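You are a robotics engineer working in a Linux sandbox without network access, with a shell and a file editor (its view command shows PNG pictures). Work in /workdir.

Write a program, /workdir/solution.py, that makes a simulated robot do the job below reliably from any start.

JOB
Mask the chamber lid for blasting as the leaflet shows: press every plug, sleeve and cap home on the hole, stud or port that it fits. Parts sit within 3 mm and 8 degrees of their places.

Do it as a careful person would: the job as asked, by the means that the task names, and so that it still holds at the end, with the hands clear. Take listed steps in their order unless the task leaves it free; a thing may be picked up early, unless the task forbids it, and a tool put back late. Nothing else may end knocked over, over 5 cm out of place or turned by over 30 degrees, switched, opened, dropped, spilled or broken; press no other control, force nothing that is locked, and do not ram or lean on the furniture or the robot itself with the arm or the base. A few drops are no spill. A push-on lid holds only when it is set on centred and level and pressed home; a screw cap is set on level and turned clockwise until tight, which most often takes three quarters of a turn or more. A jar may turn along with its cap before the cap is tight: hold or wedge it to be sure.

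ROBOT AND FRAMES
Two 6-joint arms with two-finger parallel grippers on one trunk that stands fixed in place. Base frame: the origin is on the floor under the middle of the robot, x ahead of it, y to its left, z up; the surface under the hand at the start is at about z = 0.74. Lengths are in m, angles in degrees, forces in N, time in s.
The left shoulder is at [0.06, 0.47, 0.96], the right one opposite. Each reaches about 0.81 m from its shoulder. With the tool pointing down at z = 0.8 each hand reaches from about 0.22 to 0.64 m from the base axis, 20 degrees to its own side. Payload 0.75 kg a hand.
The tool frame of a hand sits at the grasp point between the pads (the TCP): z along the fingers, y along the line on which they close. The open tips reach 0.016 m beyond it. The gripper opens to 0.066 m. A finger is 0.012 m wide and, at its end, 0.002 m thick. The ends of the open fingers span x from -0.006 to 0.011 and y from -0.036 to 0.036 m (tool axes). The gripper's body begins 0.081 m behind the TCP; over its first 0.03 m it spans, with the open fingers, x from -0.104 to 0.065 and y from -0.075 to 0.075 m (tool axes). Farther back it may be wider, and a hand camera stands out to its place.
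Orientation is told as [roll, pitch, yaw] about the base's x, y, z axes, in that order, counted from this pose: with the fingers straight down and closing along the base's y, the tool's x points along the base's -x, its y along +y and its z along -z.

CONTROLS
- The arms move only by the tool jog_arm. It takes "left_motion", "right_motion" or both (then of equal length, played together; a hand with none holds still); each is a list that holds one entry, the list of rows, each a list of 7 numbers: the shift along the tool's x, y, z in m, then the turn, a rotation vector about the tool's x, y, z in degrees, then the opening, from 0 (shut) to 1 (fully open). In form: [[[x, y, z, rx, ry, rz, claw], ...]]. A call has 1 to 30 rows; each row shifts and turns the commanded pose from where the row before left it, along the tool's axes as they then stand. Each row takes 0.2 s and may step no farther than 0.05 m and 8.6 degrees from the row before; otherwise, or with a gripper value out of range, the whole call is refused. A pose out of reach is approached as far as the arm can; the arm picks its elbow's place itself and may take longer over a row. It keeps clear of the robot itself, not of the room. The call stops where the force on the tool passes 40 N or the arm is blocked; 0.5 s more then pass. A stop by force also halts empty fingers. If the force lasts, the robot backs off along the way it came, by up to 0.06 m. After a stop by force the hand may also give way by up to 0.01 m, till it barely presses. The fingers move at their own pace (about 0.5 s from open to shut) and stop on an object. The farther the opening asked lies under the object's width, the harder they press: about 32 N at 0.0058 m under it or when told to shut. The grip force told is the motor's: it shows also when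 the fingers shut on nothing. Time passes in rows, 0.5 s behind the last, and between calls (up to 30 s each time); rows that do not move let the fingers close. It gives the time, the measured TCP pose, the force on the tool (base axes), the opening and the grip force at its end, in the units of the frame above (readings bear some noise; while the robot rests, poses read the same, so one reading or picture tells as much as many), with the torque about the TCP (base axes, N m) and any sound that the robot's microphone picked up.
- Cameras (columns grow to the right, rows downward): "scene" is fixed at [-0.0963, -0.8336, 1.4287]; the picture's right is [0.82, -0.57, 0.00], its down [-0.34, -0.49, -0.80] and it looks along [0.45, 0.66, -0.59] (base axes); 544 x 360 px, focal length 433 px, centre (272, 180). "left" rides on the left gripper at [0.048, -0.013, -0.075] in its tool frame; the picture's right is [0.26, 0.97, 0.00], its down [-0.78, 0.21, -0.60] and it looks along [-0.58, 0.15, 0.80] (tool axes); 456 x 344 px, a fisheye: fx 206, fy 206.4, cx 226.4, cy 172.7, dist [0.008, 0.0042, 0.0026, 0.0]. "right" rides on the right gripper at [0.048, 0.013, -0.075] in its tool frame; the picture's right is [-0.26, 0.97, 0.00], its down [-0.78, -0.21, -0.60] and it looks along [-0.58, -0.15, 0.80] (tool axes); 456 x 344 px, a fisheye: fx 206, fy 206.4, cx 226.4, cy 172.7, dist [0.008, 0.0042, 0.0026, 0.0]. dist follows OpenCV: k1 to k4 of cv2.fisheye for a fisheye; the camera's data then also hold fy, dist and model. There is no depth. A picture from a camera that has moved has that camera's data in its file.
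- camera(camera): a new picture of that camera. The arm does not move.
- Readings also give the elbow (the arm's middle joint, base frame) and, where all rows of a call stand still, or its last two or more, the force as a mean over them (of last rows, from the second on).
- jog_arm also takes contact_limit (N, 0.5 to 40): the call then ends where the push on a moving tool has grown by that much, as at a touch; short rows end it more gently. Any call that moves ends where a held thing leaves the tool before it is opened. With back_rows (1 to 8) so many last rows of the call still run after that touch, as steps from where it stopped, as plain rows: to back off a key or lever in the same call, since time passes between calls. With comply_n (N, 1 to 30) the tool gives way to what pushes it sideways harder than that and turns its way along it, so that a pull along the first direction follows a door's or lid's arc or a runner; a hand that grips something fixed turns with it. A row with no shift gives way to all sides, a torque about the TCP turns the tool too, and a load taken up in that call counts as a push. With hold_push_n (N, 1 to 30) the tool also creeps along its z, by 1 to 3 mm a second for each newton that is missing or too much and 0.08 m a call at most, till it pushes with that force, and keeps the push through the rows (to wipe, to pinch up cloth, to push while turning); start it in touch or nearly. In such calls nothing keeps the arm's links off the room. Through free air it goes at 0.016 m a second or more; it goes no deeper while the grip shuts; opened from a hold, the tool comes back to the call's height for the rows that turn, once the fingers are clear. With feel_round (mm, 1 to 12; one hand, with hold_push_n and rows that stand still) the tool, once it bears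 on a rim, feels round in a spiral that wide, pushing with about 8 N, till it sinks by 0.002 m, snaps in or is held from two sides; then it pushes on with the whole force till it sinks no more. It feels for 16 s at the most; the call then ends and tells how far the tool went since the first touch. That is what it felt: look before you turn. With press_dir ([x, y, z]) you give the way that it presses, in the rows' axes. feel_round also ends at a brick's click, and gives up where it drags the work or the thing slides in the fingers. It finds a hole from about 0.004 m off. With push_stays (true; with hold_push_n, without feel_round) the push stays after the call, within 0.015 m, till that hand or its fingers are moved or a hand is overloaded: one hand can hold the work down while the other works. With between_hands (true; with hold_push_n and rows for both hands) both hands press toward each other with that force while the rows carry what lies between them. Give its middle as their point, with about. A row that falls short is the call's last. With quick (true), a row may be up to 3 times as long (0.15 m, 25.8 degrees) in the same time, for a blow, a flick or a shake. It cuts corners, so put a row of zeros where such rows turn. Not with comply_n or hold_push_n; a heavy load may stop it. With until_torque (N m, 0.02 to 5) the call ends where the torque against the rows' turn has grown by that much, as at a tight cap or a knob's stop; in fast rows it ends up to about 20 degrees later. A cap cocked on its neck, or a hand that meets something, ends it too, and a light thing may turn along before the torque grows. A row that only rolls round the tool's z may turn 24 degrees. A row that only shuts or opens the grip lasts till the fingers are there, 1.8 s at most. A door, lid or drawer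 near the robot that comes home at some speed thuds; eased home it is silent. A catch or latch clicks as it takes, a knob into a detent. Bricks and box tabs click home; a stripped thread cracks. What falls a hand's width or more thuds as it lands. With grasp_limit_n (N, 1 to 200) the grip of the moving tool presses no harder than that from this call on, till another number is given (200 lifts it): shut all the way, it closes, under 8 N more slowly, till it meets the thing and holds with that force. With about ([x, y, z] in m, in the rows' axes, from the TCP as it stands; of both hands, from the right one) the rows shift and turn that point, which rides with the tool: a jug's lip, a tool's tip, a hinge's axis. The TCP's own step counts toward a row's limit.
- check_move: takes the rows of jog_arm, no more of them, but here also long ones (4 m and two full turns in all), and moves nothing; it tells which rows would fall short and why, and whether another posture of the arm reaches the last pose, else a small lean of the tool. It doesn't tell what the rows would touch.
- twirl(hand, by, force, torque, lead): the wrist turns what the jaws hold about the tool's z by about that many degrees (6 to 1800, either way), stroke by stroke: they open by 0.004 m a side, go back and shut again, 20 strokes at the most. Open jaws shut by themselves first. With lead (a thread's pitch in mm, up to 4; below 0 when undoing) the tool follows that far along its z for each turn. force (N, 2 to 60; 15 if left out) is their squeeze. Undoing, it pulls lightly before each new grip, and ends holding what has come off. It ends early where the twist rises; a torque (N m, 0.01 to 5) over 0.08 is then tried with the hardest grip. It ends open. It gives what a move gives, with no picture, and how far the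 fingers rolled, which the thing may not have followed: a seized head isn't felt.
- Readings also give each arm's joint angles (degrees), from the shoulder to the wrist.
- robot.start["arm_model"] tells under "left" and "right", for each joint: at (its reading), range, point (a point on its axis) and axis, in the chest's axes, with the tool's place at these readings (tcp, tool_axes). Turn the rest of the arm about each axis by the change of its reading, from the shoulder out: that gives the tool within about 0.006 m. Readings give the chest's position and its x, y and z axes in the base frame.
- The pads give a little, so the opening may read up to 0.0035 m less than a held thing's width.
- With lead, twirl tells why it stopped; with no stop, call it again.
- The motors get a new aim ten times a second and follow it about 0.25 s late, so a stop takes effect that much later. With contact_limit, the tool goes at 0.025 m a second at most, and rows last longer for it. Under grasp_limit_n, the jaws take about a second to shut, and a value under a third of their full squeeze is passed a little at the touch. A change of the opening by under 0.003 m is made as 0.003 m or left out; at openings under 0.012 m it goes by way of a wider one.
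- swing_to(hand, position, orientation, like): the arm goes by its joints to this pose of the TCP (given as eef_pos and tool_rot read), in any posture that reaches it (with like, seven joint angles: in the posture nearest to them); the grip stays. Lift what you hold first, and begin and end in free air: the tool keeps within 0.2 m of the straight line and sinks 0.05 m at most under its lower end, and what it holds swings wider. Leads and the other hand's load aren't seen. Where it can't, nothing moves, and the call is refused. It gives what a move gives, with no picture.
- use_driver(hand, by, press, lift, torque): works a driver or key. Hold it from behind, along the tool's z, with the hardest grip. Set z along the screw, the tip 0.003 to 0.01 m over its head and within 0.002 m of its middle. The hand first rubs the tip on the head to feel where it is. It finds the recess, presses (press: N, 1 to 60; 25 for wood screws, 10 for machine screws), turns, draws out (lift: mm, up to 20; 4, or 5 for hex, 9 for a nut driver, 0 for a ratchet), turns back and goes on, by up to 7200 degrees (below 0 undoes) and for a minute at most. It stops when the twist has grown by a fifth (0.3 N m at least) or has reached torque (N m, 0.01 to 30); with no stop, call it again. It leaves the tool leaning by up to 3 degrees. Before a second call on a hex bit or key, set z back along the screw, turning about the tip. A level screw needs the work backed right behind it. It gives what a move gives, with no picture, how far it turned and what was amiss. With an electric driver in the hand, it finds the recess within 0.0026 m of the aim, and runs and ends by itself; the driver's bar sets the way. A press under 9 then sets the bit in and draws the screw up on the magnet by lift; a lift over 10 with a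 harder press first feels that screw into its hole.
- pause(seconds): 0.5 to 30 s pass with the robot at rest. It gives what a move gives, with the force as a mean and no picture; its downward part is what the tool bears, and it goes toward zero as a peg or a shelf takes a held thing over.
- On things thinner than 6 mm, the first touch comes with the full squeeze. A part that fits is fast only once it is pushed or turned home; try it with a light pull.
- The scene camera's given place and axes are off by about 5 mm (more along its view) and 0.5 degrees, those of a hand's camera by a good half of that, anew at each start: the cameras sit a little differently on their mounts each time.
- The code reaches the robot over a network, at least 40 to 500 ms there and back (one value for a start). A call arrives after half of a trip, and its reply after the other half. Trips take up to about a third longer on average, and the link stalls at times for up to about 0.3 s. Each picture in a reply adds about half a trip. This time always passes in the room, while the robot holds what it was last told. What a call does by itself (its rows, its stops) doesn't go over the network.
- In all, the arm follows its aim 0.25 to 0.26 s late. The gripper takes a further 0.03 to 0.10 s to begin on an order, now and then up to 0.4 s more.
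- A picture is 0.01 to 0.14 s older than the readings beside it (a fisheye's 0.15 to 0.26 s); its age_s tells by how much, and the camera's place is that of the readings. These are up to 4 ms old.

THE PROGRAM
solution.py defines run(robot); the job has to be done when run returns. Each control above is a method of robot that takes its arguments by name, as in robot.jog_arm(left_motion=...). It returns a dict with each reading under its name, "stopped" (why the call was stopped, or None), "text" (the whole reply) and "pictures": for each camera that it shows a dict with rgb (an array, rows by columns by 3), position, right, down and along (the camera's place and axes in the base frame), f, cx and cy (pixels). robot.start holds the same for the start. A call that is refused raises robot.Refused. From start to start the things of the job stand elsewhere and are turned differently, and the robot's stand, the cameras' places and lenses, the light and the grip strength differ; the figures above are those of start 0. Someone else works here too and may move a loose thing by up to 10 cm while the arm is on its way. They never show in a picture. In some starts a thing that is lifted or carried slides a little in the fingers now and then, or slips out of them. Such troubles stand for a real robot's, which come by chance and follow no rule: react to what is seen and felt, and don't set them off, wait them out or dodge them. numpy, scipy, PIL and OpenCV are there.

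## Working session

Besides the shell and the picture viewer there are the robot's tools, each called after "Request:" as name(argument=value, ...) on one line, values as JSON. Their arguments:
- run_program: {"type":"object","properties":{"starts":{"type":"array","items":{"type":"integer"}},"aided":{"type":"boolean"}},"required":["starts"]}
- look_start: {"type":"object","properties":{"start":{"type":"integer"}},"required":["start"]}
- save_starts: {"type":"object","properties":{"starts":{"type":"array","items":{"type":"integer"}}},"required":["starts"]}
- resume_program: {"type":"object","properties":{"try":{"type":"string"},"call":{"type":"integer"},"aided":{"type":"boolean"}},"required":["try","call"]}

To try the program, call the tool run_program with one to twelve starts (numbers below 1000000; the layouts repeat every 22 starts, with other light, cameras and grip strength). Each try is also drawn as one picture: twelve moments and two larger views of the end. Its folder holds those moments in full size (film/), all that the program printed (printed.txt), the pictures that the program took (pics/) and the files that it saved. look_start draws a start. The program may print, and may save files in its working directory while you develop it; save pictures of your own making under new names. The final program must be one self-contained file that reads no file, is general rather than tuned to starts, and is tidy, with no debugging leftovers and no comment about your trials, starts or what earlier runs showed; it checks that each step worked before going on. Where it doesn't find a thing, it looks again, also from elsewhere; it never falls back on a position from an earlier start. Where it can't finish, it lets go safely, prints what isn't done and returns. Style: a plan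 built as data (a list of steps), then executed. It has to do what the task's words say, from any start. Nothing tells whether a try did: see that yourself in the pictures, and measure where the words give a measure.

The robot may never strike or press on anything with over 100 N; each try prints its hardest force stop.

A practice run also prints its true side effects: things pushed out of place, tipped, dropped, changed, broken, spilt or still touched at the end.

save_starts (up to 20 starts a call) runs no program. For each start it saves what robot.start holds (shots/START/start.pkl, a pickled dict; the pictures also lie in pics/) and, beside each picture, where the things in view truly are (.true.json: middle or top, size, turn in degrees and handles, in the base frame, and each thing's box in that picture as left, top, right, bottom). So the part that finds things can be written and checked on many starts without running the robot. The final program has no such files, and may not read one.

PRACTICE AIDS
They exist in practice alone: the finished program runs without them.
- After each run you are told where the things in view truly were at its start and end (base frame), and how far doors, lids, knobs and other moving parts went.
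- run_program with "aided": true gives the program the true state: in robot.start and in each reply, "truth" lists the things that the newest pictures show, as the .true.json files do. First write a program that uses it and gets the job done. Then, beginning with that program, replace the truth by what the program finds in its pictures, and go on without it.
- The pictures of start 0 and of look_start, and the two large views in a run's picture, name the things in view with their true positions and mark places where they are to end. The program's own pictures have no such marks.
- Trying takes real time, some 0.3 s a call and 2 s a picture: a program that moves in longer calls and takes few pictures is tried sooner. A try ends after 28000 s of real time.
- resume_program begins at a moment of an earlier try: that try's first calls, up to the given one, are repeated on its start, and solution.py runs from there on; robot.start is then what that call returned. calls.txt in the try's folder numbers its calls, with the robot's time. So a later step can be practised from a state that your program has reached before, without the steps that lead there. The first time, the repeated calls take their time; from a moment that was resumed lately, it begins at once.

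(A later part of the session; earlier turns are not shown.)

```bash
cd /workdir && cat src/45_world.py; cat exjob.py
```

```text
# ---------------------------------------------------------------- what lies on the bench

WORK_HALF_WIDTH = 0.56
ROUGH_TURNS = np.arange(-24, 25, 2) * DEG
LID_MARKS = plate_marks(LID_HALF, LID_HEIGHT, 0.028)
WALL_MARKS = np.array([(x, y, height, weight / 80) for y in np.linspace(-0.18, 0.18, 40)
                       for x, height, weight in ((-0.008, 0, -1), (-0.02, 0, -1), (0, 0.012, 1), (0, 0.03, 1))])


def find_lid(pictures):
    """The lid's rough frame, from a search over the whole bench."""
    foot, _ = spot(pictures, LID_MARKS, (0.5, 0), (0.25, 0.5), ROUGH_TURNS)
    return shifted(foot, LID_HEIGHT * EZ)


def find_leaflet(pictures, lid):
    """The frame of the leaflet's foot, from a rough search along the whole bench and then a fine one."""
    rough, _ = spot(pictures, leaflet_marks(), lid[:2, 3] + (0.15, 0), (0.15, 0.55), ROUGH_TURNS)
    turns = rotvec(rough[:3, :3])[2] + np.arange(-4, 5) * DEG
    return spot(pictures, leaflet_marks(), rough[:2, 3], (0.02, 0.03), turns, 0.003)[0]


@dataclass(eq=False)
class Part:
    """A loose part. `distance` is that of the nearest view of it, `hole` the seat that it stands in, if any.

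    `hollow` is the evidence that a sleeve's open end is the one that its frame takes for it;
    `tried` are the tool's frames in which it could not be got hold of.
    """
    kind: Kind
    pose: np.ndarray
    distance: float
    hole: Seat = None
    propped: bool = False
    hollow: float = 0.0
    failures: int = 0
    tried: tuple = ()

    @property
    def middle(self):
        return apply(self.pose, self.kind.middle)

    @property
    def usual(self):
        """Whether the part rests in the commonest way of its kind."""
        return abs(self.pose[2, 2] - np.cos(self.kind.rests[0][1] * DEG)) < 0.2

    def move(self, pose):
        """Takes a newly measured frame; a sleeve or cap keeps what is known of its ends."""
        alike = pose[:3, 2] @ self.pose[:3, 2]
        self.pose = pose @ self.kind.end_for_end if self.kind in (SLEEVE, *CAPS) and alike < -0.5 else pose
        self.hollow *= abs(alike) > 0.8


def cover(picture, kind, poses, slack):
    """For each pose, how well the part's silhouette covers its colour (1 at best) when slid by up to `slack`."""
    middle = apply(poses[0], kind.middle)
    scale = picture.focal[0] / picture.range_to(middle)
    margin, size = int(slack * scale) + 1, int(1.25 * np.linalg.norm(kind.half) * scale) + 4
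    corner = picture.project(middle).round() - size
    pixels = corner + np.moveaxis(np.mgrid[-margin:2 * size + margin, -margin:2 * size + margin][::-1], 0, -1)
    seen = picture.shows(pixels)
    colour = (picture.sample(picture.score(kind.colour), pixels) * seen).astype(np.float32)
    found = []
    for pose in poses:
        mask = np.zeros((2 * size, 2 * size), np.uint8)
        for piece in kind.pieces:
            corners = (16 * (picture.project(apply(pose, piece)) - corner)).astype(np.int32)
            cv2.fillConvexPoly(mask, cv2.convexHull(corners), 1, shift=4)
        halo = cv2.dilate(mask, np.ones((3, 3)), iterations=int(4 * MM * scale) + 1).astype(np.float32)
        both, own, near = (cv2.matchTemplate(image.astype(np.float32), shape.astype(np.float32), cv2.TM_CCORR)
                           for image, shape in ((colour, mask), (seen, mask), (colour, halo)))
        scores = both / np.maximum(own + near - both, 0.4 * mask.sum() + 1)
        row, column = np.unravel_index(scores.argmax(), scores.shape)
        found.append((float(scores.max()), picture.project(middle) + (column - margin, row - margin)))
    return found


def best_covers(picture, kind, poses, slack):
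    """The three poses that cover best, each with the pixel that its middle has to be slid to."""
    ranked = sorted(zip(cover(picture, kind, poses, slack), poses), key=lambda item: -item[0][0])
    return [(pose, centre) for (_, centre), pose in ranked[:3]]


def fit_lying(picture, kind, guess, propped=False):
    """Fits a part that rests on something level, or is propped up; gives its frame and how well it agrees (0 to 1)."""
    tilt, rise = (10, 6) if propped else (1, 1)
    spread = spread_about(guess, frame(None, apply(guess, kind.middle)), (tilt, tilt, 12), (6, 6, rise))
    pose, share = fit_part([picture], kind, guess, spread, (4, 3, 2, 2))
    return pose, min(share + 0.15, cover(picture, kind, [pose], 0)[0][0])


def recognise(picture, kind, pixel, level, propped=False):
    """Tries every way for a part to lie, or be propped up, at this pixel; gives the best as `fit_lying` does."""
    poses = []
    for rest in itertools.product((0,) if kind.round else (0, -30, 30), range(10, 180, 20)) if propped else kind.rests:
        height = apply(kind.resting(rest, 0, np.zeros(3)), kind.middle)[2]
        place = picture.on_level(pixel, level + height) - height * EZ
        turns = (0,) if kind.round and rest[1] % 180 == 0 else range(0, 360, 15)
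        poses += [kind.resting(rest, turn * DEG, place) for turn in turns]
    fits = []
    for pose, centre in best_covers(picture, kind, poses, 7 * MM):
        middle = apply(pose, kind.middle)
        fits.append(fit_lying(picture, kind, shifted(pose, picture.on_level(centre, middle[2]) - middle), propped))
    return max(fits, key=lambda item: item[1])


class World:
    """All that is known of the lid, the things that stand round it and the loose parts."""

    def __init__(self, lid, leaflet):
        self.calibration = Calibration(lid)
        self.seats = lid_seats()
        self.leaflet = leaflet
        self.wall = []
        self.bars = []
        self.parts = []
        self.mat = np.zeros((0, 3))

    @property
    def lid(self):
        return self.calibration.lid()

    def loose(self, kind):
        return [part for part in self.parts if part.kind is kind]

    def lacks(self, kind):
        """Whether fewer loose parts of a kind are known for sure than there are bare seats for them."""
        bare = [seat for seat in self.seats if seat.kind is kind and not seat.filled]
        return sum(np.isfinite(part.distance) for part in self.loose(kind)) < len(bare)

    def part_on(self, seat):
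        return Part(seat.kind, self.lid @ seat.home, 0.0, seat)

    def has_fallen_on_lid(self, part):
        return bool(part.middle[2] > self.lid[2, 3]) and not part.hole

    def fixtures(self):
        return [leaflet_solid(self.leaflet), *self.wall, *lid_solids(self.lid, self.seats),
                *(post(bar, *half, 0, BAR_HEIGHT) for bar, half in self.bars)]

    def things(self, without=None):
        loose = [solid for part in self.parts if part is not without for solid in piece_solids(part.kind, part.pose)]
        return self.fixtures() + loose

    def space(self, without=None):
        return Space([BENCH, *self.things(without)])

    def free_spots(self, without=None):
        """Roomy places on the mat: one handy for each arm, and one that both arms reach."""
        room = np.minimum(Space(self.things(without)).distance(self.mat + 6 * MM * EZ), 0.08)
        room -= 0.03 * np.linalg.norm(self.mat - self.lid[:3, 3], axis=1)
        reach = np.array([np.linalg.norm((self.mat - SHOULDER[side])[:, :2], axis=1) for side in SIDES])
        return [self.mat[np.argmax(room - drawback)]
                for drawback in (*(0.15 * abs(reach - 0.44)), 0.6 * np.maximum(reach.max(0) - 0.54, 0))]

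    def read_lid(self, arm, picture):
        """Improves the calibration by this picture; gives the lid's frame as the picture shows it, or None."""
        guess, spread = self.calibration.expect(arm.side, arm.q)
        doubt = np.sqrt(np.trace(spread[3:, 3:]) + 0.01 * np.trace(spread[:3, :3]))
        reaches = (14, 10, 7, 5, 3, 2)[0 if doubt > 12 * MM else 1 if doubt > 2 * MM else 3:]
        if doubt > 12 * MM:
            turns = rotvec(self.lid[:3, :3])[2] + np.arange(-10, 11, 2) * DEG
            foot, _ = spot([picture], LID_MARKS, self.lid[:2, 3], (0.06, 0.06), turns, 0.003)
            guess = inverse(picture.pose) @ shifted(foot, LID_HEIGHT * EZ)
        edges = lid_edges(self.seats)
        clear = ~Space(lid_solids(np.eye(4), self.seats)[2:]).blocks(inverse(guess)[:3, 3], edges[0], -1 * MM)
        T, information, share = fit_lid(picture, [column[clear] for column in edges], guess, 4 * spread, reaches)
        if share < (0.42 if doubt > 4 * MM else 0.3):
            return None
        self.calibration.add(arm.side, arm.q, T, information)
        picture.pose = self.calibration.camera(arm.side, arm.q)
        return picture.pose @ T

    def read_fixtures(self, pictures):
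        """Finds the mat, the leaflet, the wall and the two bars."""
        grid = apply(self.lid, np.moveaxis(np.mgrid[-0.3:0.2:0.01, -0.5:0.5:0.01, 0:1], 0, -1)[:, :, 0]) * [1, 1, 0]
        mat = (mosaic(pictures, grid + BENCH_Z * EZ) < -0.3).astype(np.uint8)
        mat = cv2.erode(cv2.morphologyEx(cv2.medianBlur(mat, 3), cv2.MORPH_CLOSE, np.ones((9, 9))), np.ones((11, 11)))
        self.mat = grid[mat > 0] + BENCH_Z * EZ
        self.leaflet = find_leaflet(pictures, self.lid)
        wall, score = spot(pictures, WALL_MARKS, apply(self.lid, [0.33, 0.25, 0])[:2], (0.17, 0),
                           rotvec(self.lid[:3, :3])[2] + np.arange(-10, 11) * DEG)
        self.wall = [post(wall @ frame(None, 0.1 * EX), 0.105, 1.5, 0, 0.6)] * (score > 0.9)
        for half, sense in zip(BARS_HALF, (1, -1)):
            beside = apply(self.lid, [-0.05, sense * 0.31, 0])[:2]
            bar, score = spot(pictures, plate_marks(half, BAR_HEIGHT, 0.012), beside, (0.16, 0.14),
                              np.arange(-90, 90, 2) * DEG, 0.002)
            self.bars += [(bar, half)] * (score > 1.1)

    def read_parts(self, picture):
        """Adds the parts that this picture shows on the mat, refits those it shows better, forgets those gone."""
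        fixtures = Space(self.fixtures())
        self.parts = [part for part in self.parts if not self._is_gone(picture, part)]
        for kind in KINDS:
            for pixel in self._patches(picture, kind, fixtures):
                self._take_in(picture, kind, pixel)

    def read_strays(self, picture):
        """Looks for missing parts also on and against the lid and the bars, in whatever way they may lie."""
        for kind in KINDS:
            if self.lacks(kind) and kind is not SLEEVE:
                known = [self.lid @ seat.home for seat in self.seats if seat.kind is kind and seat.filled]
                known += [part.pose for part in self.loose(kind) if np.isfinite(part.distance)]
                solids = [solid for pose in known for solid in piece_solids(kind, pose)]
                for pixel in self._patches(picture, kind, Space([leaflet_solid(self.leaflet), *self.wall, *solids])):
                    self._take_in_stray(picture, kind, pixel)

    def read_sleeve_on_lid(self, pictures):
        """Looks for a sleeve that has fallen on the lid, where only its outline tells it from the pale metal."""
        solids, options = lid_solids(self.lid, self.seats)[2:], []
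        for picture in pictures:
            picture.hide([corners_of(T, half - 2 * MM, max(corner - 2 * MM, 0)) for T, half, corner in solids])
        flat = np.moveaxis(np.mgrid[-80:81, -130:131, 0:1], 0, -1)[:, :, 0] * MM
        free = Space(solids).distance(apply(self.lid, flat + 7 * MM * EZ)) > 4 * MM
        free &= (abs(flat[..., :2]) < LID_HALF).all(2)
        for rest, height, turns in zip(SLEEVE.rests, (8 * MM, 26 * MM), (range(0, 180, 10), (0,))):
            edges = grey_edges(pictures, apply(self.lid, flat + height * EZ))
            for turn in turns:
                pose, shape = SLEEVE.resting(rest, turn * DEG, np.zeros(3)), np.zeros((41, 41), np.float32)
                corners = 16 * (20 + 0.95 * apply(pose, SLEEVE.points)[:, 1::-1] / MM)
                cv2.fillConvexPoly(shape, cv2.convexHull(corners.astype(np.int32)), 1, shift=4)
                rim = np.gradient(shape)
                scores = free * sum(cv2.filter2D(a, -1, b) for a, b in zip(edges, rim)) / np.hypot(*rim).sum()
                options.append((scores.max(), self.lid @ shifted(pose, flat.reshape(-1, 3)[scores.argmax()])))
        score, pose = max(options, key=lambda option: option[0])
        if score > 0.2:
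            self.parts.append(Part(SLEEVE, pose, 0.2))

    def _patches(self, picture, kind, ignored):
        """The middles of the patches that have the colour and about the size of this kind, apart from some solids."""
        pixels = np.argwhere((picture.score(kind.colour) > 0.5) & (picture.hidden == 0))[:, ::-1]
        places = picture.on_level(pixels, BENCH_Z + 6 * MM)
        near = (picture.range_to(places) < 0.42) & (abs(apply(inverse(self.lid), places)[:, 1]) < WORK_HALF_WIDTH)
        pixels = pixels[near][~ignored.blocks(picture.pose[:3, 3], places[near], 1.5 * MM)]
        mask = np.zeros_like(picture.hidden)
        mask[pixels[:, 1], pixels[:, 0]] = 1
        count, labels, stats, centres = cv2.connectedComponentsWithStats(
            cv2.morphologyEx(mask, cv2.MORPH_OPEN, np.ones((3, 3))))
        areas = stats[:, cv2.CC_STAT_AREA] * (picture.range_to(picture.on_level(centres, BENCH_Z + 8 * MM))
                                              / picture.focal[0]) ** 2
        small, middling, large = np.sort(2 * kind.half)
        low, high = HUES.get(kind.colour, (-np.inf, np.inf))
        return [centres[k] for k in range(1, count) if 0.3 * small * middling < areas[k] < 2.6 * middling * large
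                and low < np.percentile(hue_of(picture.smooth[labels == k]), 12) < high]

    def _is_gone(self, picture, part):
        pixels = picture.project(part.middle + 0.4 * (apply(part.pose, part.kind.points[::7]) - part.middle))
        return (not part.hole and picture.range_to(part.middle) < 0.3 and picture.shows(pixels).all()
                and not self.space(part).blocks(picture.pose[:3, 3], part.middle, 3 * MM)
                and picture.sample(picture.score(part.kind.colour), pixels[None]).max() < 0.3)

    def _take_in(self, picture, kind, pixel):
        place = picture.on_level(pixel, BENCH_Z + 8 * MM)
        distance, size, eye = picture.range_to(place), np.linalg.norm(kind.half), picture.pose[:3, 3]
        if any(part.kind is kind and np.linalg.norm(part.middle - place) < size / 2 and part.distance < distance
               for part in self.parts):
            return
        pose, quality = recognise(picture, kind, pixel, BENCH_Z)
        fixtures, points, middle = Space(self.fixtures()), apply(pose, kind.points), apply(pose, kind.middle)
        whole = (picture.shows(picture.project(points)) & ~fixtures.blocks(eye, points)).mean()
        ring = np.r_[middle[:2], BENCH_Z] + circle(size + 12 * MM, 24)
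        ring = picture.project(ring[~fixtures.blocks(eye, ring, 2 * MM)])
        on_mat = (picture.sample(picture.paleness[0], ring[None])[0] < -0.3)[picture.shows(ring)] if len(ring) else []
        if quality < 0.62 or whole < 0.7 or fixtures.distance(points).min() < -3 * MM:
            return
< truncated lines 269-350 >
...=[s.filled for s in w.seats],parts=[(p.kind.name,p.pose,p.distance) for p in w.parts],extra=[(p.hollow,p.hole and w.seats.index(p.hole)) for p in w.parts]))
def hopdesc(h):
    T=h.pose@h.grip; return '%s b%d l%d w%d>%s'%(h.side[0],round(np.arctan2(-h.grip[0,2],-h.grip[2,2])/DEG),np.arccos(-T[2,2])/DEG,h.opening/MM,'bench' if not h.target.seat else 'seat' if h.target.seat.kind is h.target.kind else 'hole')
def instrument():
    G=globals()
    def trouble(s,m): Exception.__init__(s,m); say('  !! TROUBLE',N(),STATE['rb'].tag,m)
    Trouble.__init__=trouble
    def init(r,pre,job,robot): STATE['job']=job; robot.arms=job.arms
    wrap(Lookout,'__init__',init)
    wrap(Job,'survey',lambda r,p,j:(snap('survey'),say('survey',N(),[sum(p.kind is k for p in j.world.parts) for k in KINDS],len(j.world.bars),len(j.world.wall),len(j.world.mat))))
    wrap(Job,'mask',lambda r,p,j,n:None,lambda j,n:next(s for s in j.world.seats if s.name==n).filled or say('==',n,N(),'t',STATE['rb'].last['clock']))
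    wrap(Job,'best_route',lambda r,p,j,s:(snap('route'),say(' route',N(),lidxy(r[0].middle),'%.1f'%r[2],[hopdesc(h) for h in r[1]],'%.0fs'%(time.process_time()-p))),lambda j,s:time.process_time())
    wrap(Job,'fetch',None,lambda j,p:(snap('fetch'),say(' fetch',N(),p.kind.colour,lidxy(p.middle))))
    wrap(G,'rough_grip',lambda r,p,*a:say('  rough %.1f'%r[0],r[1],r[2] is not None and 'lean %d slope %d open %d'%(np.arccos(-r[2][2,2])/DEG,np.arcsin(r[2][2,1])/DEG,r[3]/MM)))
    wrap(G,'fit_part',lambda r,p,*a,**k:STATE.setdefault('shares',[]).append(round(float(r[1]),2)),tag=False)
    wrap(Job,'refit',lambda r,p,j,part,pics:say('  refit',N(),max(STATE['shares'][-2:]),r1(part.middle-p),round(rotvec(r[:3,:3])[2]/DEG)),lambda j,part,pics:part.middle,tag=False)
    wrap(Job,'take',lambda r,p,*a:say('  took',N(),r1(r.opening)))
    def fh(r,p,pic,kind,tool,held):
        tip=kind.points[:,2].min()*EZ; STATE['rb'].log[-1]['held']=(kind.name,held,r[0]); say('  held',N(),'%.2f'%r[1],'tip',r1(apply(r[0],tip)-apply(held,tip)),'turn',r1(np.cross(held[:3,2],r[0][:3,2]),DEG))
    wrap(G,'fit_held',fh,tag=False)
    wrap(G,'bore_darkness',lambda r,p,*a:r is not None and say('  bore',N(),round(r,2)),tag=False)
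    def st(arm):
        home=STATE['home']; k=arm.load.part.kind; tip=k.points[:,2].min()*EZ; E=inverse(home)@arm.pose@arm.load.held
        return '%s tilt %.0f F %s'%(r1(apply(E,tip)-tip),angle_between(E[:3,2],EZ)/DEG,np.round(np.array(arm.reply[arm.side+'_ft_force'])@home[:3,:3]).astype(int).tolist())
    def lined(r,p,j,arm,station):
        if r is None: return say('  lined',N(),'SLID')
        STATE['home']=r; say('  lined',N(),st(arm),'lean %d'%(np.arccos(-arm.pose[2,2])/DEG),'lid',r1(r[:3,3]-station.pose[:3,3]))
    wrap(Job,'line_up',lined)
    wrap(Job,'enter',lambda r,p,j,arm,home:say('  enter',N(),r,st(arm)))
    wrap(Job,'press',lambda r,p,j,arm,*a:say('  press',N(),'SNAP' if arm.snaps>a[-1] else 'NO SNAP',st(arm) if arm.load else 'top %s F %s'%(r1(apply(inverse(a[1])@arm.pose,a[0])),np.round(np.array(arm.reply[arm.side+'_ft_force'])@a[1][:3,:3]).astype(int).tolist())))
    wrap(Arm,'bear',lambda r,p,arm,pt,f,rad=0,*a:say('    bear',N(),round(np.linalg.norm(f)),rad/MM,st(arm) if arm.load else '%s %s'%(r1(apply(arm.pose,pt)-p),np.round(arm.reply[arm.side+'_ft_force']).astype(int).tolist())),lambda arm,pt,*a:apply(arm.pose,pt),tag=False)
    for n in('put_down','put_aside','review','search','check_ends','recover','gather','thumb','draw_out','rake','look_over'): wrap(Job,n,None,lambda *a,n=n,**k:say('  '+n,N()))
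    wrap(Job,'awkward',lambda r,p,j:say('  awkward',r and (r.kind.colour,lidxy(r.middle))))
    wrap(G,'best_rake',lambda r,p,*a:say('  best_rake %.1f'%r[0],r[1],r[1] and r1((r[2][-1]-r[2][0])[:3,3])))
    wrap(Arm,'drag',lambda r,p,arm,*a:say('   drag',N(),p,'>',r1((arm.pose-a[0][-1])[:3,3]),arm.force),lambda arm,*a:(r1((arm.pose-a[0][0])[:3,3]),arm.force))
    wrap(Job,'review',lambda r,p,j,pl:(snap('review'),say('   now',[len(j.world.loose(k)) for k in KINDS])))
    for n in('measure_load','let_go','insert'): wrap(Job,n)
    wrap(G,'lip_shadow',lambda r,p,*a:r is not None and say('  lip',N(),round(r,2)),tag=False)
    wrap(World,'_take_in_stray',lambda r,p,w,pic,k,px:say('  stray',N(),k.colour,np.round(px),[(lidxy(q.middle),r1(q.middle[2]-BENCH_Z),round(np.arccos(q.pose[2,2])/DEG),q.propped,q.hole and q.hole.name) for q in w.loose(k) if (q,q.distance) not in p]),lambda w,pic,k,px:[(q,q.distance) for q in w.loose(k)],tag=False)
    wrap(G,'cover',lambda r,p,*a:STATE['rb'].tag=='is_off_seat' and say('  standing',N(),[round(x[0],2) for x in r]),tag=False)
    wrap(Job,'is_off_seat')
    import sys
    wrap(Arm,'reset_aim',None,lambda arm:sys._getframe(2).f_code.co_name=='follow' and say('   ASTRAY',N(),STATE['rb'].tag,r1(sys._getframe(2).f_locals['miss'],DEG)),tag=False)
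    wrap(Job,'press_loosened',None,lambda j:any(a.upsets for a in j.arms.values()) and say('  LOOSENED',N()))
    wrap(World,'read_sleeve_on_lid',lambda r,p,w,pics:say('  SLEEVE ON LID',N(),len(pics),[lidxy(q.middle) for q in w.loose(SLEEVE)]))
    if 'more' in G: more()
real_run=run
def run(robot):
    rb=STATE['rb']=Rec(robot); np.set_printoptions(linewidth=200,suppress=True); instrument()
    try: real_run(rb)
    except Late: say('LATE')
    except BaseException: say(traceback.format_exc()); raise
    finally:
        if 'job' in STATE: say('END',N(),'t',rb.last['clock'],'cpu %.0f'%time.process_time(),'MB',__import__('resource').getrusage(0).ru_maxrss//1024,'unfilled',[s.name for s in STATE['job'].world.seats if not s.filled]); snap('end')
        pickle.dump(rb.log,open('log.pkl','wb')); pickle.dump(STATE.get('worlds'),open('worlds.pkl','wb')); open('say.txt','w').write('\n'.join(SAID)+'\n')
```

```bash
cd /workdir && ls runs | grep 038 && ls runs/038_start349 && sed -n 660,790p runs/038_start349/calls.txt | cut -c1-140
```

```text
038_start342
038_start343
038_start344
038_start345
038_start346
038_start347
038_start348
038_start349
038_start350
038_start351
038_start352
038_start353
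calls.txt
film
film.png
pics
printed.txt
solution.py
660 1628.8 s jog_arm
661 1630.2 s jog_arm
662 1630.5 s camera
663 1633.0 s jog_arm
664 1635.2 s jog_arm
665 1639.4 s jog_arm
666 1642.0 s jog_arm
667 1649.0 s jog_arm
668 1649.2 s camera
669 1654.3 s jog_arm
670 1654.6 s camera
671 1662.7 s jog_arm
672 1662.9 s camera
673 1665.5 s jog_arm
674 1667.5 s jog_arm
675 1671.7 s jog_arm
676 1674.3 s jog_arm
677 1680.9 s jog_arm
678 1681.2 s camera
679 1685.4 s jog_arm
680 1685.6 s camera
681 1694.2 s jog_arm
682 1694.4 s camera
683 1697.0 s jog_arm
684 1699.0 s jog_arm
685 1703.2 s jog_arm
686 1705.8 s jog_arm
687 1712.8 s jog_arm
688 1713.8 s jog_arm
689 1714.0 s camera
690 1717.8 s jog_arm
691 1718.1 s camera
692 1726.5 s jog_arm
693 1726.8 s camera
694 1729.5 s jog_arm
695 1731.5 s jog_arm
696 1735.7 s jog_arm
697 1738.3 s jog_arm
698 1745.2 s jog_arm
699 1745.4 s camera
700 1749.7 s jog_arm
701 1750.0 s camera
702 1759.2 s jog_arm
703 1766.0 s jog_arm
704 1767.3 s jog_arm
705 1767.7 s camera
706 1770.3 s jog_arm
707 1772.5 s jog_arm
708 1776.6 s jog_arm
709 1779.2 s jog_arm
710 1783.5 s jog_arm
711 1783.8 s camera
712 1788.6 s jog_arm
713 1788.9 s camera
714 1798.0 s jog_arm
715 1799.4 s jog_arm
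716 1799.7 s camera
717 1802.2 s jog_arm
718 1804.2 s jog_arm
719 1808.4 s jog_arm
720 1811.0 s jog_arm
721 1817.9 s jog_arm
722 1819.4 s jog_arm
723 1819.7 s camera
724 1824.0 s jog_arm
725 1824.3 s camera
726 1833.7 s jog_arm
727 1835.0 s jog_arm
728 1835.3 s camera
729 1837.8 s jog_arm
730 1840.0 s jog_arm
731 1844.2 s jog_arm
732 1846.8 s jog_arm
733 1853.1 s jog_arm
734 1853.3 s camera
735 1858.2 s jog_arm
736 1858.5 s camera
737 1867.9 s jog_arm
738 1870.0 s jog_arm
739 1870.3 s camera
740 1873.0 s jog_arm
741 1875.0 s jog_arm
742 1879.2 s jog_arm
743 1881.7 s jog_arm
744 1888.7 s jog_arm
745 1890.1 s jog_arm
746 1890.3 s camera
747 1895.4 s jog_arm
748 1895.7 s camera
749 1904.4 s jog_arm
750 1904.7 s camera
751 1907.3 s jog_arm
752 1909.5 s jog_arm
753 1913.6 s jog_arm
754 1916.2 s jog_arm
755 1922.4 s jog_arm
756 1922.6 s camera
757 1927.6 s jog_arm
758 1927.9 s camera
759 1936.5 s jog_arm
760 1943.3 s jog_arm
761 1945.5 s jog_arm
762 1945.7 s camera
763 1948.2 s jog_arm
764 1950.4 s jog_arm
765 1954.6 s jog_arm
766 1957.2 s jog_arm
767 1961.5 s jog_arm
768 1961.8 s camera
769 1970.0 s jog_arm
770 1970.2 s camera
771 1973.7 s jog_arm
772 1974.0 s camera
773 1977.3 s jog_arm
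774 1978.7 s jog_arm
775 1980.2 s jog_arm
776 1981.8 s jog_arm
777 1984.4 s jog_arm
778 1984.7 s camera
779 1990.6 s jog_arm
780 1990.9 s camera
781 1995.2 s jog_arm
782 1997.6 s jog_arm
783 1999.6 s jog_arm
784 2000.7 s jog_arm
785 2002.3 s jog_arm
786 2004.9 s jog_arm
787 2011.2 s jog_arm
788 2018.1 s jog_arm
789 2019.2 s jog_arm
790 2019.5 s camera
```

```bash
cd /workdir && sed -n 255,308p src/45_world.py; cat src/40_arm.py
```

```text
    def _take_in(self, picture, kind, pixel):
        place = picture.on_level(pixel, BENCH_Z + 8 * MM)
        distance, size, eye = picture.range_to(place), np.linalg.norm(kind.half), picture.pose[:3, 3]
        if any(part.kind is kind and np.linalg.norm(part.middle - place) < size / 2 and part.distance < distance
               for part in self.parts):
            return
        pose, quality = recognise(picture, kind, pixel, BENCH_Z)
        fixtures, points, middle = Space(self.fixtures()), apply(pose, kind.points), apply(pose, kind.middle)
        whole = (picture.shows(picture.project(points)) & ~fixtures.blocks(eye, points)).mean()
        ring = np.r_[middle[:2], BENCH_Z] + circle(size + 12 * MM, 24)
        ring = picture.project(ring[~fixtures.blocks(eye, ring, 2 * MM)])
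        on_mat = (picture.sample(picture.paleness[0], ring[None])[0] < -0.3)[picture.shows(ring)] if len(ring) else []
        if quality < 0.62 or whole < 0.7 or fixtures.distance(points).min() < -3 * MM:
            return
        if len(on_mat) < 4 or on_mat.mean() < 0.5:
            return
        if kind is SLEEVE and (len(on_mat) < 8 or on_mat.mean() < 0.72 or whole < 0.9):
            return
        found = Part(kind, pose, distance + 0.5 * max(0.85 - quality, 0) + 0.6 * (1 - whole))
        found.distance += 0.06 * (not found.usual)
        self._list(found)

    def _take_in_stray(self, picture, kind, pixel):
        fixtures, level, options = Space(self.fixtures()), BENCH_Z, []
        for top, half in [*((shifted(bar, BAR_HEIGHT * EZ), half) for bar, half in self.bars), (self.lid, LID_HALF)]:
            if (abs(apply(inverse(top), picture.on_level(pixel, top[2, 3] + 8 * MM))[:2]) < half + 3 * MM).all():
                level = top[2, 3]
        place = picture.on_level(pixel, level + 8 * MM)
        distance = picture.range_to(place)
        picture.screen(fixtures, place, np.linalg.norm(kind.half))
        for seat in self.seats:
            pose = self.lid @ seat.home @ frame(None, 2 * MM * EZ)
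            middle = apply(pose, kind.proud.middle)
            near = np.linalg.norm(picture.on_level(pixel, middle[2]) - middle) < 9 * MM
            if near and seat.takes(kind) and not seat.filled:
                options.append((fit_lying(picture, kind.proud, pose)[1] + 0.1, Part(kind, pose, distance, seat)))
        for propped in (False, True):
            pose, quality = recognise(picture, kind, pixel, level, propped)
            points = apply(pose, kind.points)
            shown = picture.shows(picture.project(points)).mean()
            if -9 * MM < fixtures.distance(points).min() < 0.03 and shown > 0.55:
                options.append((quality - 0.08 * propped, Part(kind, pose, distance + 0.1, propped=propped)))
        quality, found = max(options, key=lambda option: option[0], default=(0, None))
        if quality > 0.62:
            self._list(found)

    def _list(self, found):
        twins = [part for part in self.parts if part.kind is found.kind
                 and np.linalg.norm(part.middle - found.middle) < 1.1 * np.linalg.norm(part.kind.half)]
        if not twins:
            self.parts.append(found)
        elif found.distance < twins[0].distance and not twins[0].hole:
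            twins[0].move(found.pose)
            twins[0].distance, twins[0].hole, twins[0].propped = found.distance, found.hole, found.propped


# ---------------------------------------------------------------- moving an arm

FULL_OPENING = 0.066
JOINT_STIFFNESS = np.array([43.0, 365.0, 345.0, 60.0, 170.0, 20.0])
PRESS_STIFFNESS = np.array([60.0, 245.0, 245.0, 40.0, 100.0, 30.0])
JOINT_FRICTION = np.array([0.29, 0.14, 0.2, 0.1, 0.1, 0.3]) * DEG
LOAD_FRICTION = np.array([0.0, 0.51, 0.42, 0.2, 0.5, 0.0])
JOINT_LOW = np.array([-170, -98, 24, -165, 14, -168]) * DEG
JOINT_HIGH = np.array([170, 70.2, 165, 165, 121, 168]) * DEG
PARKED = np.array([0, -20, 110, 0, 90, 0]) * DEG
ROLL = np.eye(6)[5]
EASE = np.array([0.3, 0.2, 0.3, 0.7, 0.7, 0.0]) ** 2
ROOMY = 16 * MM
ASTRAY = 9 * MM
GAZE = 16 * DEG
STAND_CORNER = np.array([0.13, 0.81])
HAND_BALLS = np.array([[0, -30, -70, 102], [0, 30, -70, 102], [-100, 0, -120, 70], [-40, -60, -120, 70],
                       [-40, 60, -120, 70], [0, 0, -200, 102], [0, 0, -20, 88]]) * MM


def clear_of_robot(side, q):
    """Whether the hand keeps the distance from the stand and from its own arm's foot that the robot asks for."""
    T = forward(side, q)
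    balls = HAND_BALLS[:, :3] @ T[..., :3, :3].swapaxes(-1, -2) + T[..., None, :3, 3]
    stand = np.linalg.norm(np.maximum(balls[..., ::2] - STAND_CORNER, 0), axis=-1)
    foot = balls - SHOULDER[side]
    foot[..., 2] = np.maximum(foot[..., 2], 0)
    return (np.minimum(stand, np.linalg.norm(foot, axis=-1) - 0.065) > HAND_BALLS[:, 3] + 6 * MM).all(-1)


class Arm:
    """One arm. Its joints lag behind their aims by sag and friction, which every move allows for.

    `snaps` counts the parts heard going home; `upsets` lists the places where the hand may have loosened one.
    """

    def __init__(self, robot, side, calibration):
        self.robot, self.side, self.calibration = robot, side, calibration
        self.claw = 1.0
        self.load = None
        self.snaps = 0
        self.upsets = []
        self.learned = np.zeros((2, 6))
        self.note(robot.start)
        self.reset_aim()

    def note(self, reply):
        """Takes the joint angles from a reply, refined by its finer reading of the tool's pose."""
        side = self.side
        turn = Rotation.from_euler("xyz", reply[f"{side}_tool_rot"], degrees=True).as_matrix()
        read = frame(turn, reply[f"{side}_eef_pos"]) @ TOOL_DOWN
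        q = np.array(reply[f"{side}_joint angles"])[[0, 1, 3, 4, 5, 6]] * DEG * JOINT_SENSE[side]
        T = forward(side, q)
        miss = np.r_[read[:3, 3] - T[:3, 3], rotvec(read[:3, :3] @ T[:3, :3].T)]
        spread = np.r_[[0.12 * MM] * 3, [0.05 * DEG] * 3]
        J = jacobian(side, q) / spread[:, None]
        self.q = q + np.linalg.solve(J.T @ J + np.eye(6) / (0.04 * DEG) ** 2, J.T @ (miss / spread))
        self.opening = reply[f"{side}_opening"]
        self.force = np.array(reply[f"{side}_ft_force"])
        self.torques = jacobian(side, self.q).T @ np.r_[self.force, reply[f"{side}_moment"]]
        self.reply = reply
        self.snaps += self.heard("snap")

    def heard(self, sound):
        return any("heard" in line and sound in line for line in self.reply["text"].splitlines())

    @property
    def offsets(self):
        return self.calibration.offsets(self.side)

    @property
    def pose(self):
        return self.calibration.tool(self.side, self.q)

    @property
    def parked(self):
        return abs(self.q - PARKED).max() < 5 * DEG

    def joints(self, T):
        """The joint readings at which the tool truly has these frames; NaN where it can't."""
        q = joints_for(self.side, T) - self.offsets
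        allowed = ((q > JOINT_LOW) & (q < JOINT_HIGH)).all(-1) & clear_of_robot(self.side, q)
        return np.where(allowed[..., None], q, np.nan)

    def lag(self, q, ways):
        """Readings minus aims for joints that slide these ways (from -1 to 1)."""
        sag = gravity_torque(self.side, q) / JOINT_STIFFNESS
        learned = (self.learned[0] * (1 - ways) + self.learned[1] * (1 + ways)) / 2
        return sag - ways * (JOINT_FRICTION + LOAD_FRICTION * abs(sag)) + learned

    def reset_aim(self):
        """Gives the robot an absolute aim at the present place, since a stop or a jolt makes it shift its aim."""
        self.aim = self.q - self.lag(self.q, np.zeros(6))
        T = forward(self.side, self.aim)
        like = np.insert(self.aim * JOINT_SENSE[self.side] / DEG, 2, 0.0)
        angles = Rotation.from_matrix((T @ TOOL_DOWN)[:3, :3]).as_euler("xyz", degrees=True)
        try:
            self.note(self.robot.swing_to(hand=self.side, position=T[:3, 3].tolist(), orientation=angles.tolist(),
                                          like=like.tolist()))
        except self.robot.Refused:
            self.aim = self.q

    def play(self, aims, still=0, **options):
        """Leads the aim through these joint angles in rows that the robot accepts; tells whether it got through."""
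        rows = []
        for aim in aims:
            count = 1
            while True:
                frames = forward(self.side, np.linspace(self.aim, aim, count + 1))
                steps = np.array([untwist(step) for step in inverse(frames[:-1]) @ frames[1:]])
                size = max(np.linalg.norm(steps[:, 3:], axis=1).max() / 0.045,
                           np.linalg.norm(steps[:, :3], axis=1).max() / (8.2 * DEG),
                           abs(aim - self.aim).max() / count / (12 * DEG))
                if size <= 1:
                    break
                count = int(count * size) + 1
            rows += [[*step[3:], *(step[:3] / DEG), self.claw] for step in steps]
            self.aim = aim
        rows += [[0] * 6 + [self.claw]] * still
        for first in range(0, len(rows), 30):
            part, before = [[float(value) for value in row] for row in rows[first:first + 30]], self.pose
            self.note(self.robot.jog_arm(**{f"{self.side}_motion": [part]}, **options))
            if self.heard("pop"):
                self.upsets.append(min(before[:3, 3], self.pose[:3, 3], key=lambda place: place[2]))
            if self.reply["stopped"] or "out of reach" in self.reply["text"]:
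                self.reset_aim()
                return False
        return True

    def follow(self, path, still=0, free=True, beyond=0.0):
        """Moves through these joint readings, first taking up the joints' slack; in free air it learns the lag.

        The aims lie `beyond` those that would do in free air.
        """
        ways = [np.zeros(6)]
        for step in np.diff(np.vstack([self.q, path]), axis=0):
            ways.append(np.clip(ways[-1] + step / (0.15 * DEG), -1, 1))
        aims = [q - self.lag(q, way) for q, way in zip(path, ways[1:])]
        # The controller ignores tiny changes of its aim; a slight roll of the wrist makes it take them up.
        aims[-1:] = [aims[-1] + 1.2 * DEG * ROLL, aims[-1]]
        through = self.play(np.array([self.q - self.lag(self.q, 0.8 * ways[1]), *aims]) + beyond, still)
        if through and free:
            miss = self.q - path[-1]
            if np.linalg.norm(jacobian(self.side, self.q)[:3] @ miss) > ASTRAY and np.linalg.norm(self.force) < 7:
                self.reset_aim()
                return self.follow(np.linspace(self.q, path[-1], 4)[1:], still, False)
            self.learned += 0.45 * np.clip(miss, -0.5 * DEG, 0.5 * DEG) * [ways[-1] < -0.9, ways[-1] > 0.9]
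            self.learned = np.clip(self.learned, -0.7 * DEG, 0.7 * DEG)
        return through

    def paths_to(self, goal):
        """Paths to these joint readings: straight or arched, then by the joints alone, then drawn in."""
        start, end = (self.calibration.tool(self.side, q)[:3, 3] for q in (self.q, goal))
        for style, heights in (("line", (0, 0.02, 0.04, 0.07, 0.1, 0.14)), ("joints", (0, 0.04, 0.08, 0.15)),
                               ("drawn in", (0.1, 0.2, 0.3))):
            for height in heights:
                length = np.linalg.norm(end - start) + 2 * height
                count = int(max(abs(goal - self.q).max() / (8 * DEG), length / 0.03))
                share = (1 - np.cos(np.linspace(0, np.pi, 2 * count + 5)))[1:, None] / 2
                arch = height * (4 * share * (1 - share)) ** 0.6
                path = self.q + share * (goal - self.q)
                if style == "line":
                    tools = self.calibration.tool(self.side, path)
                    tools[:, :3, 3] = start + share * (end - start) + arch * EZ
                    path = self.joints(tools)
                elif style == "joints":
                    path[:, 1:2] -= arch / 0.5
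                else:
                    path[:, 1:3] += arch / 0.3 * (PARKED - path)[:, 1:3]
                smooth = abs(np.diff(np.vstack([self.q, path]), axis=0)).max() < 20 * DEG
                if smooth and clear_of_robot(self.side, path[2:-2]).all():
                    yield path

    def room(self, space, q):
        opening, load = (self.opening, self.load.skin) if self.load else (self.claw * FULL_OPENING, None)
        return space.arm_gap(self.side, q + self.offsets, opening, ROOMY, load)

    def go(self, goal, space, still=0):
        """Travels to these joint readings by the first path that leaves room enough."""
        if not np.isfinite(goal).all():
            return False
        ends = self.room(space, np.array([self.q, goal]))
        best = (-np.inf, None)
        for path in self.paths_to(goal):
            spare = self.room(space, path).min() - ends.min()
            best = max(best, (spare, path), key=lambda item: item[0])
            if spare > -2 * MM:
                break
        if best[0] + ends.min() < min(ends.min() - 2 * MM, 3 * MM):
            return False
        return self.follow(best[1][1::2], still)

    def slide(self, T, free=True, still=0):
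        """Moves the tool straight to a frame close by."""
        start = self.pose
        turn, shift = rotvec(start[:3, :3].T @ T[:3, :3]), T[:3, 3] - start[:3, 3]
        count = int(min(np.linalg.norm(shift) / (3 * MM), 5)) + 1
        shares = np.sin(np.linspace(0, np.pi / 2, count + 1))[1:]
        frames = np.array([shifted(start @ frame(rot(share * turn)), share * shift) for share in shares])
        path = joints_for(self.side, frames) - self.offsets
        return bool(abs(path - self.q).max() < 50 * DEG) and self.follow(path, still, free)

    def settle(self, T, point, tolerance, tries=6):
        """Nudges the tool, mostly by the wrist, till a point on it lies as it would at T, within `tolerance`.

        `tolerance` is a matrix that takes a miss to a length of 1 at the limit.
        """
        for attempt in range(tries):
            miss = apply(T, point) - apply(self.pose, point)
            if np.linalg.norm(tolerance @ miss) < 1 + 0.15 * attempt:
                return True
            if np.linalg.norm(self.force) > 15:
                break
            if np.linalg.norm(miss) > 4 * MM:
                self.slide(T)
            else:
                J = tolerance @ jacobian(self.side, self.q + self.offsets, point)[:3] * DEG
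                step = EASE * (J.T @ np.linalg.solve((J * EASE) @ J.T + 0.1 * np.eye(3), tolerance @ miss))
                self.follow([self.q + step * DEG])
        return np.linalg.norm(tolerance @ (apply(T, point) - apply(self.pose, point))) < 2.5

    def bear(self, point, force, radius=0.0, centre=None):
        """Leads the aim so that the tool bears this force at a point, and no side load.

        With a radius, the point meanwhile spirals out that far from a centre and in again.
        """
        up, J = unit(force), jacobian(self.side, self.q + self.offsets, point)[:3]
        if not radius:
            aim = self.aim + 0.8 * (self.torques - J.T @ force) / PRESS_STIFFNESS
            return self.play([aim + DEG * ROLL, aim], 1)
        shift = np.zeros(3) if centre is None else centre - apply(self.pose, point)
        radii = radius * np.interp(np.arange(24), (0, 8, 16, 23), (0.2, 1, 1, 0))
        shifts = shift - (shift @ up) * up + radii[:, None] * np.tile(circle(1, 8), (3, 1)) @ turn_onto(EZ, up).T
        path = self.q + shifts @ np.linalg.solve((J * EASE) @ J.T, J * EASE)
        flutter = np.outer(np.r_[np.arange(24) % 2, 0, 0], 1.2 * DEG * ROLL)
        return self.follow(path, 1, False, flutter - J.T @ force / PRESS_STIFFNESS)

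    def drag(self, tools, weight):
        """Takes the tool through these frames, bearing down with about this force on what it meets."""
        path = joints_for(self.side, tools) - self.offsets
        beyond = -jacobian(self.side, self.q + self.offsets)[2] * weight / PRESS_STIFFNESS
        return self.follow(np.vstack([np.linspace(*pair, 3)[1:] for pair in zip(path, path[1:])]), 1, False, beyond)

    def relax(self):
        return self.play([self.q - self.lag(self.q, np.zeros(6))], 1)

    def set_jaws(self, opening):
        self.claw = float(np.clip(opening / FULL_OPENING, 0, 1))
        self.play([], 3)

    def look(self):
        picture = Picture(self.robot.camera(camera=self.side)["pictures"][self.side])
        picture.taken = self.side, self.q
        picture.pose = self.calibration.camera(*picture.taken)
        picture.hide(apply(self.pose, finger_skins(self.opening)))
        return picture

    def viewpoints(self, space, target, distance, tilts=(8, 22, 36, 50)):
        """Joint readings from which the camera sees a point, the ways from it to the camera, and their drawbacks."""
        grid = np.meshgrid(np.arange(0, 360, 20), tilts, np.arange(0, 360, 30))
        azimuth, tilt, roll = (angles.ravel() * DEG for angles in grid)
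        cameras = shifted(spun(EZ, azimuth) @ spun(EY, tilt) @ frame(rot(np.pi * EX), distance * EZ)
                          @ spun(EZ, roll) @ spun(EX, -GAZE), target)
        tools = cameras @ inverse(CAMERA_MOUNT[self.side])
        q, eyes = self.joints(tools), cameras[:, :3, 3]
        good = np.flatnonzero(np.isfinite(q[:, 0]) & ~space.blocks(eyes, target + 0.06 * (eyes - target)))
        good = good[self.room(space, q[good]) > 0.8 * ROOMY]
        return q[good], unit(eyes[good] - target), strain(q[good]) + (1 + tools[good, 2, 2]) ** 2 * 4
```

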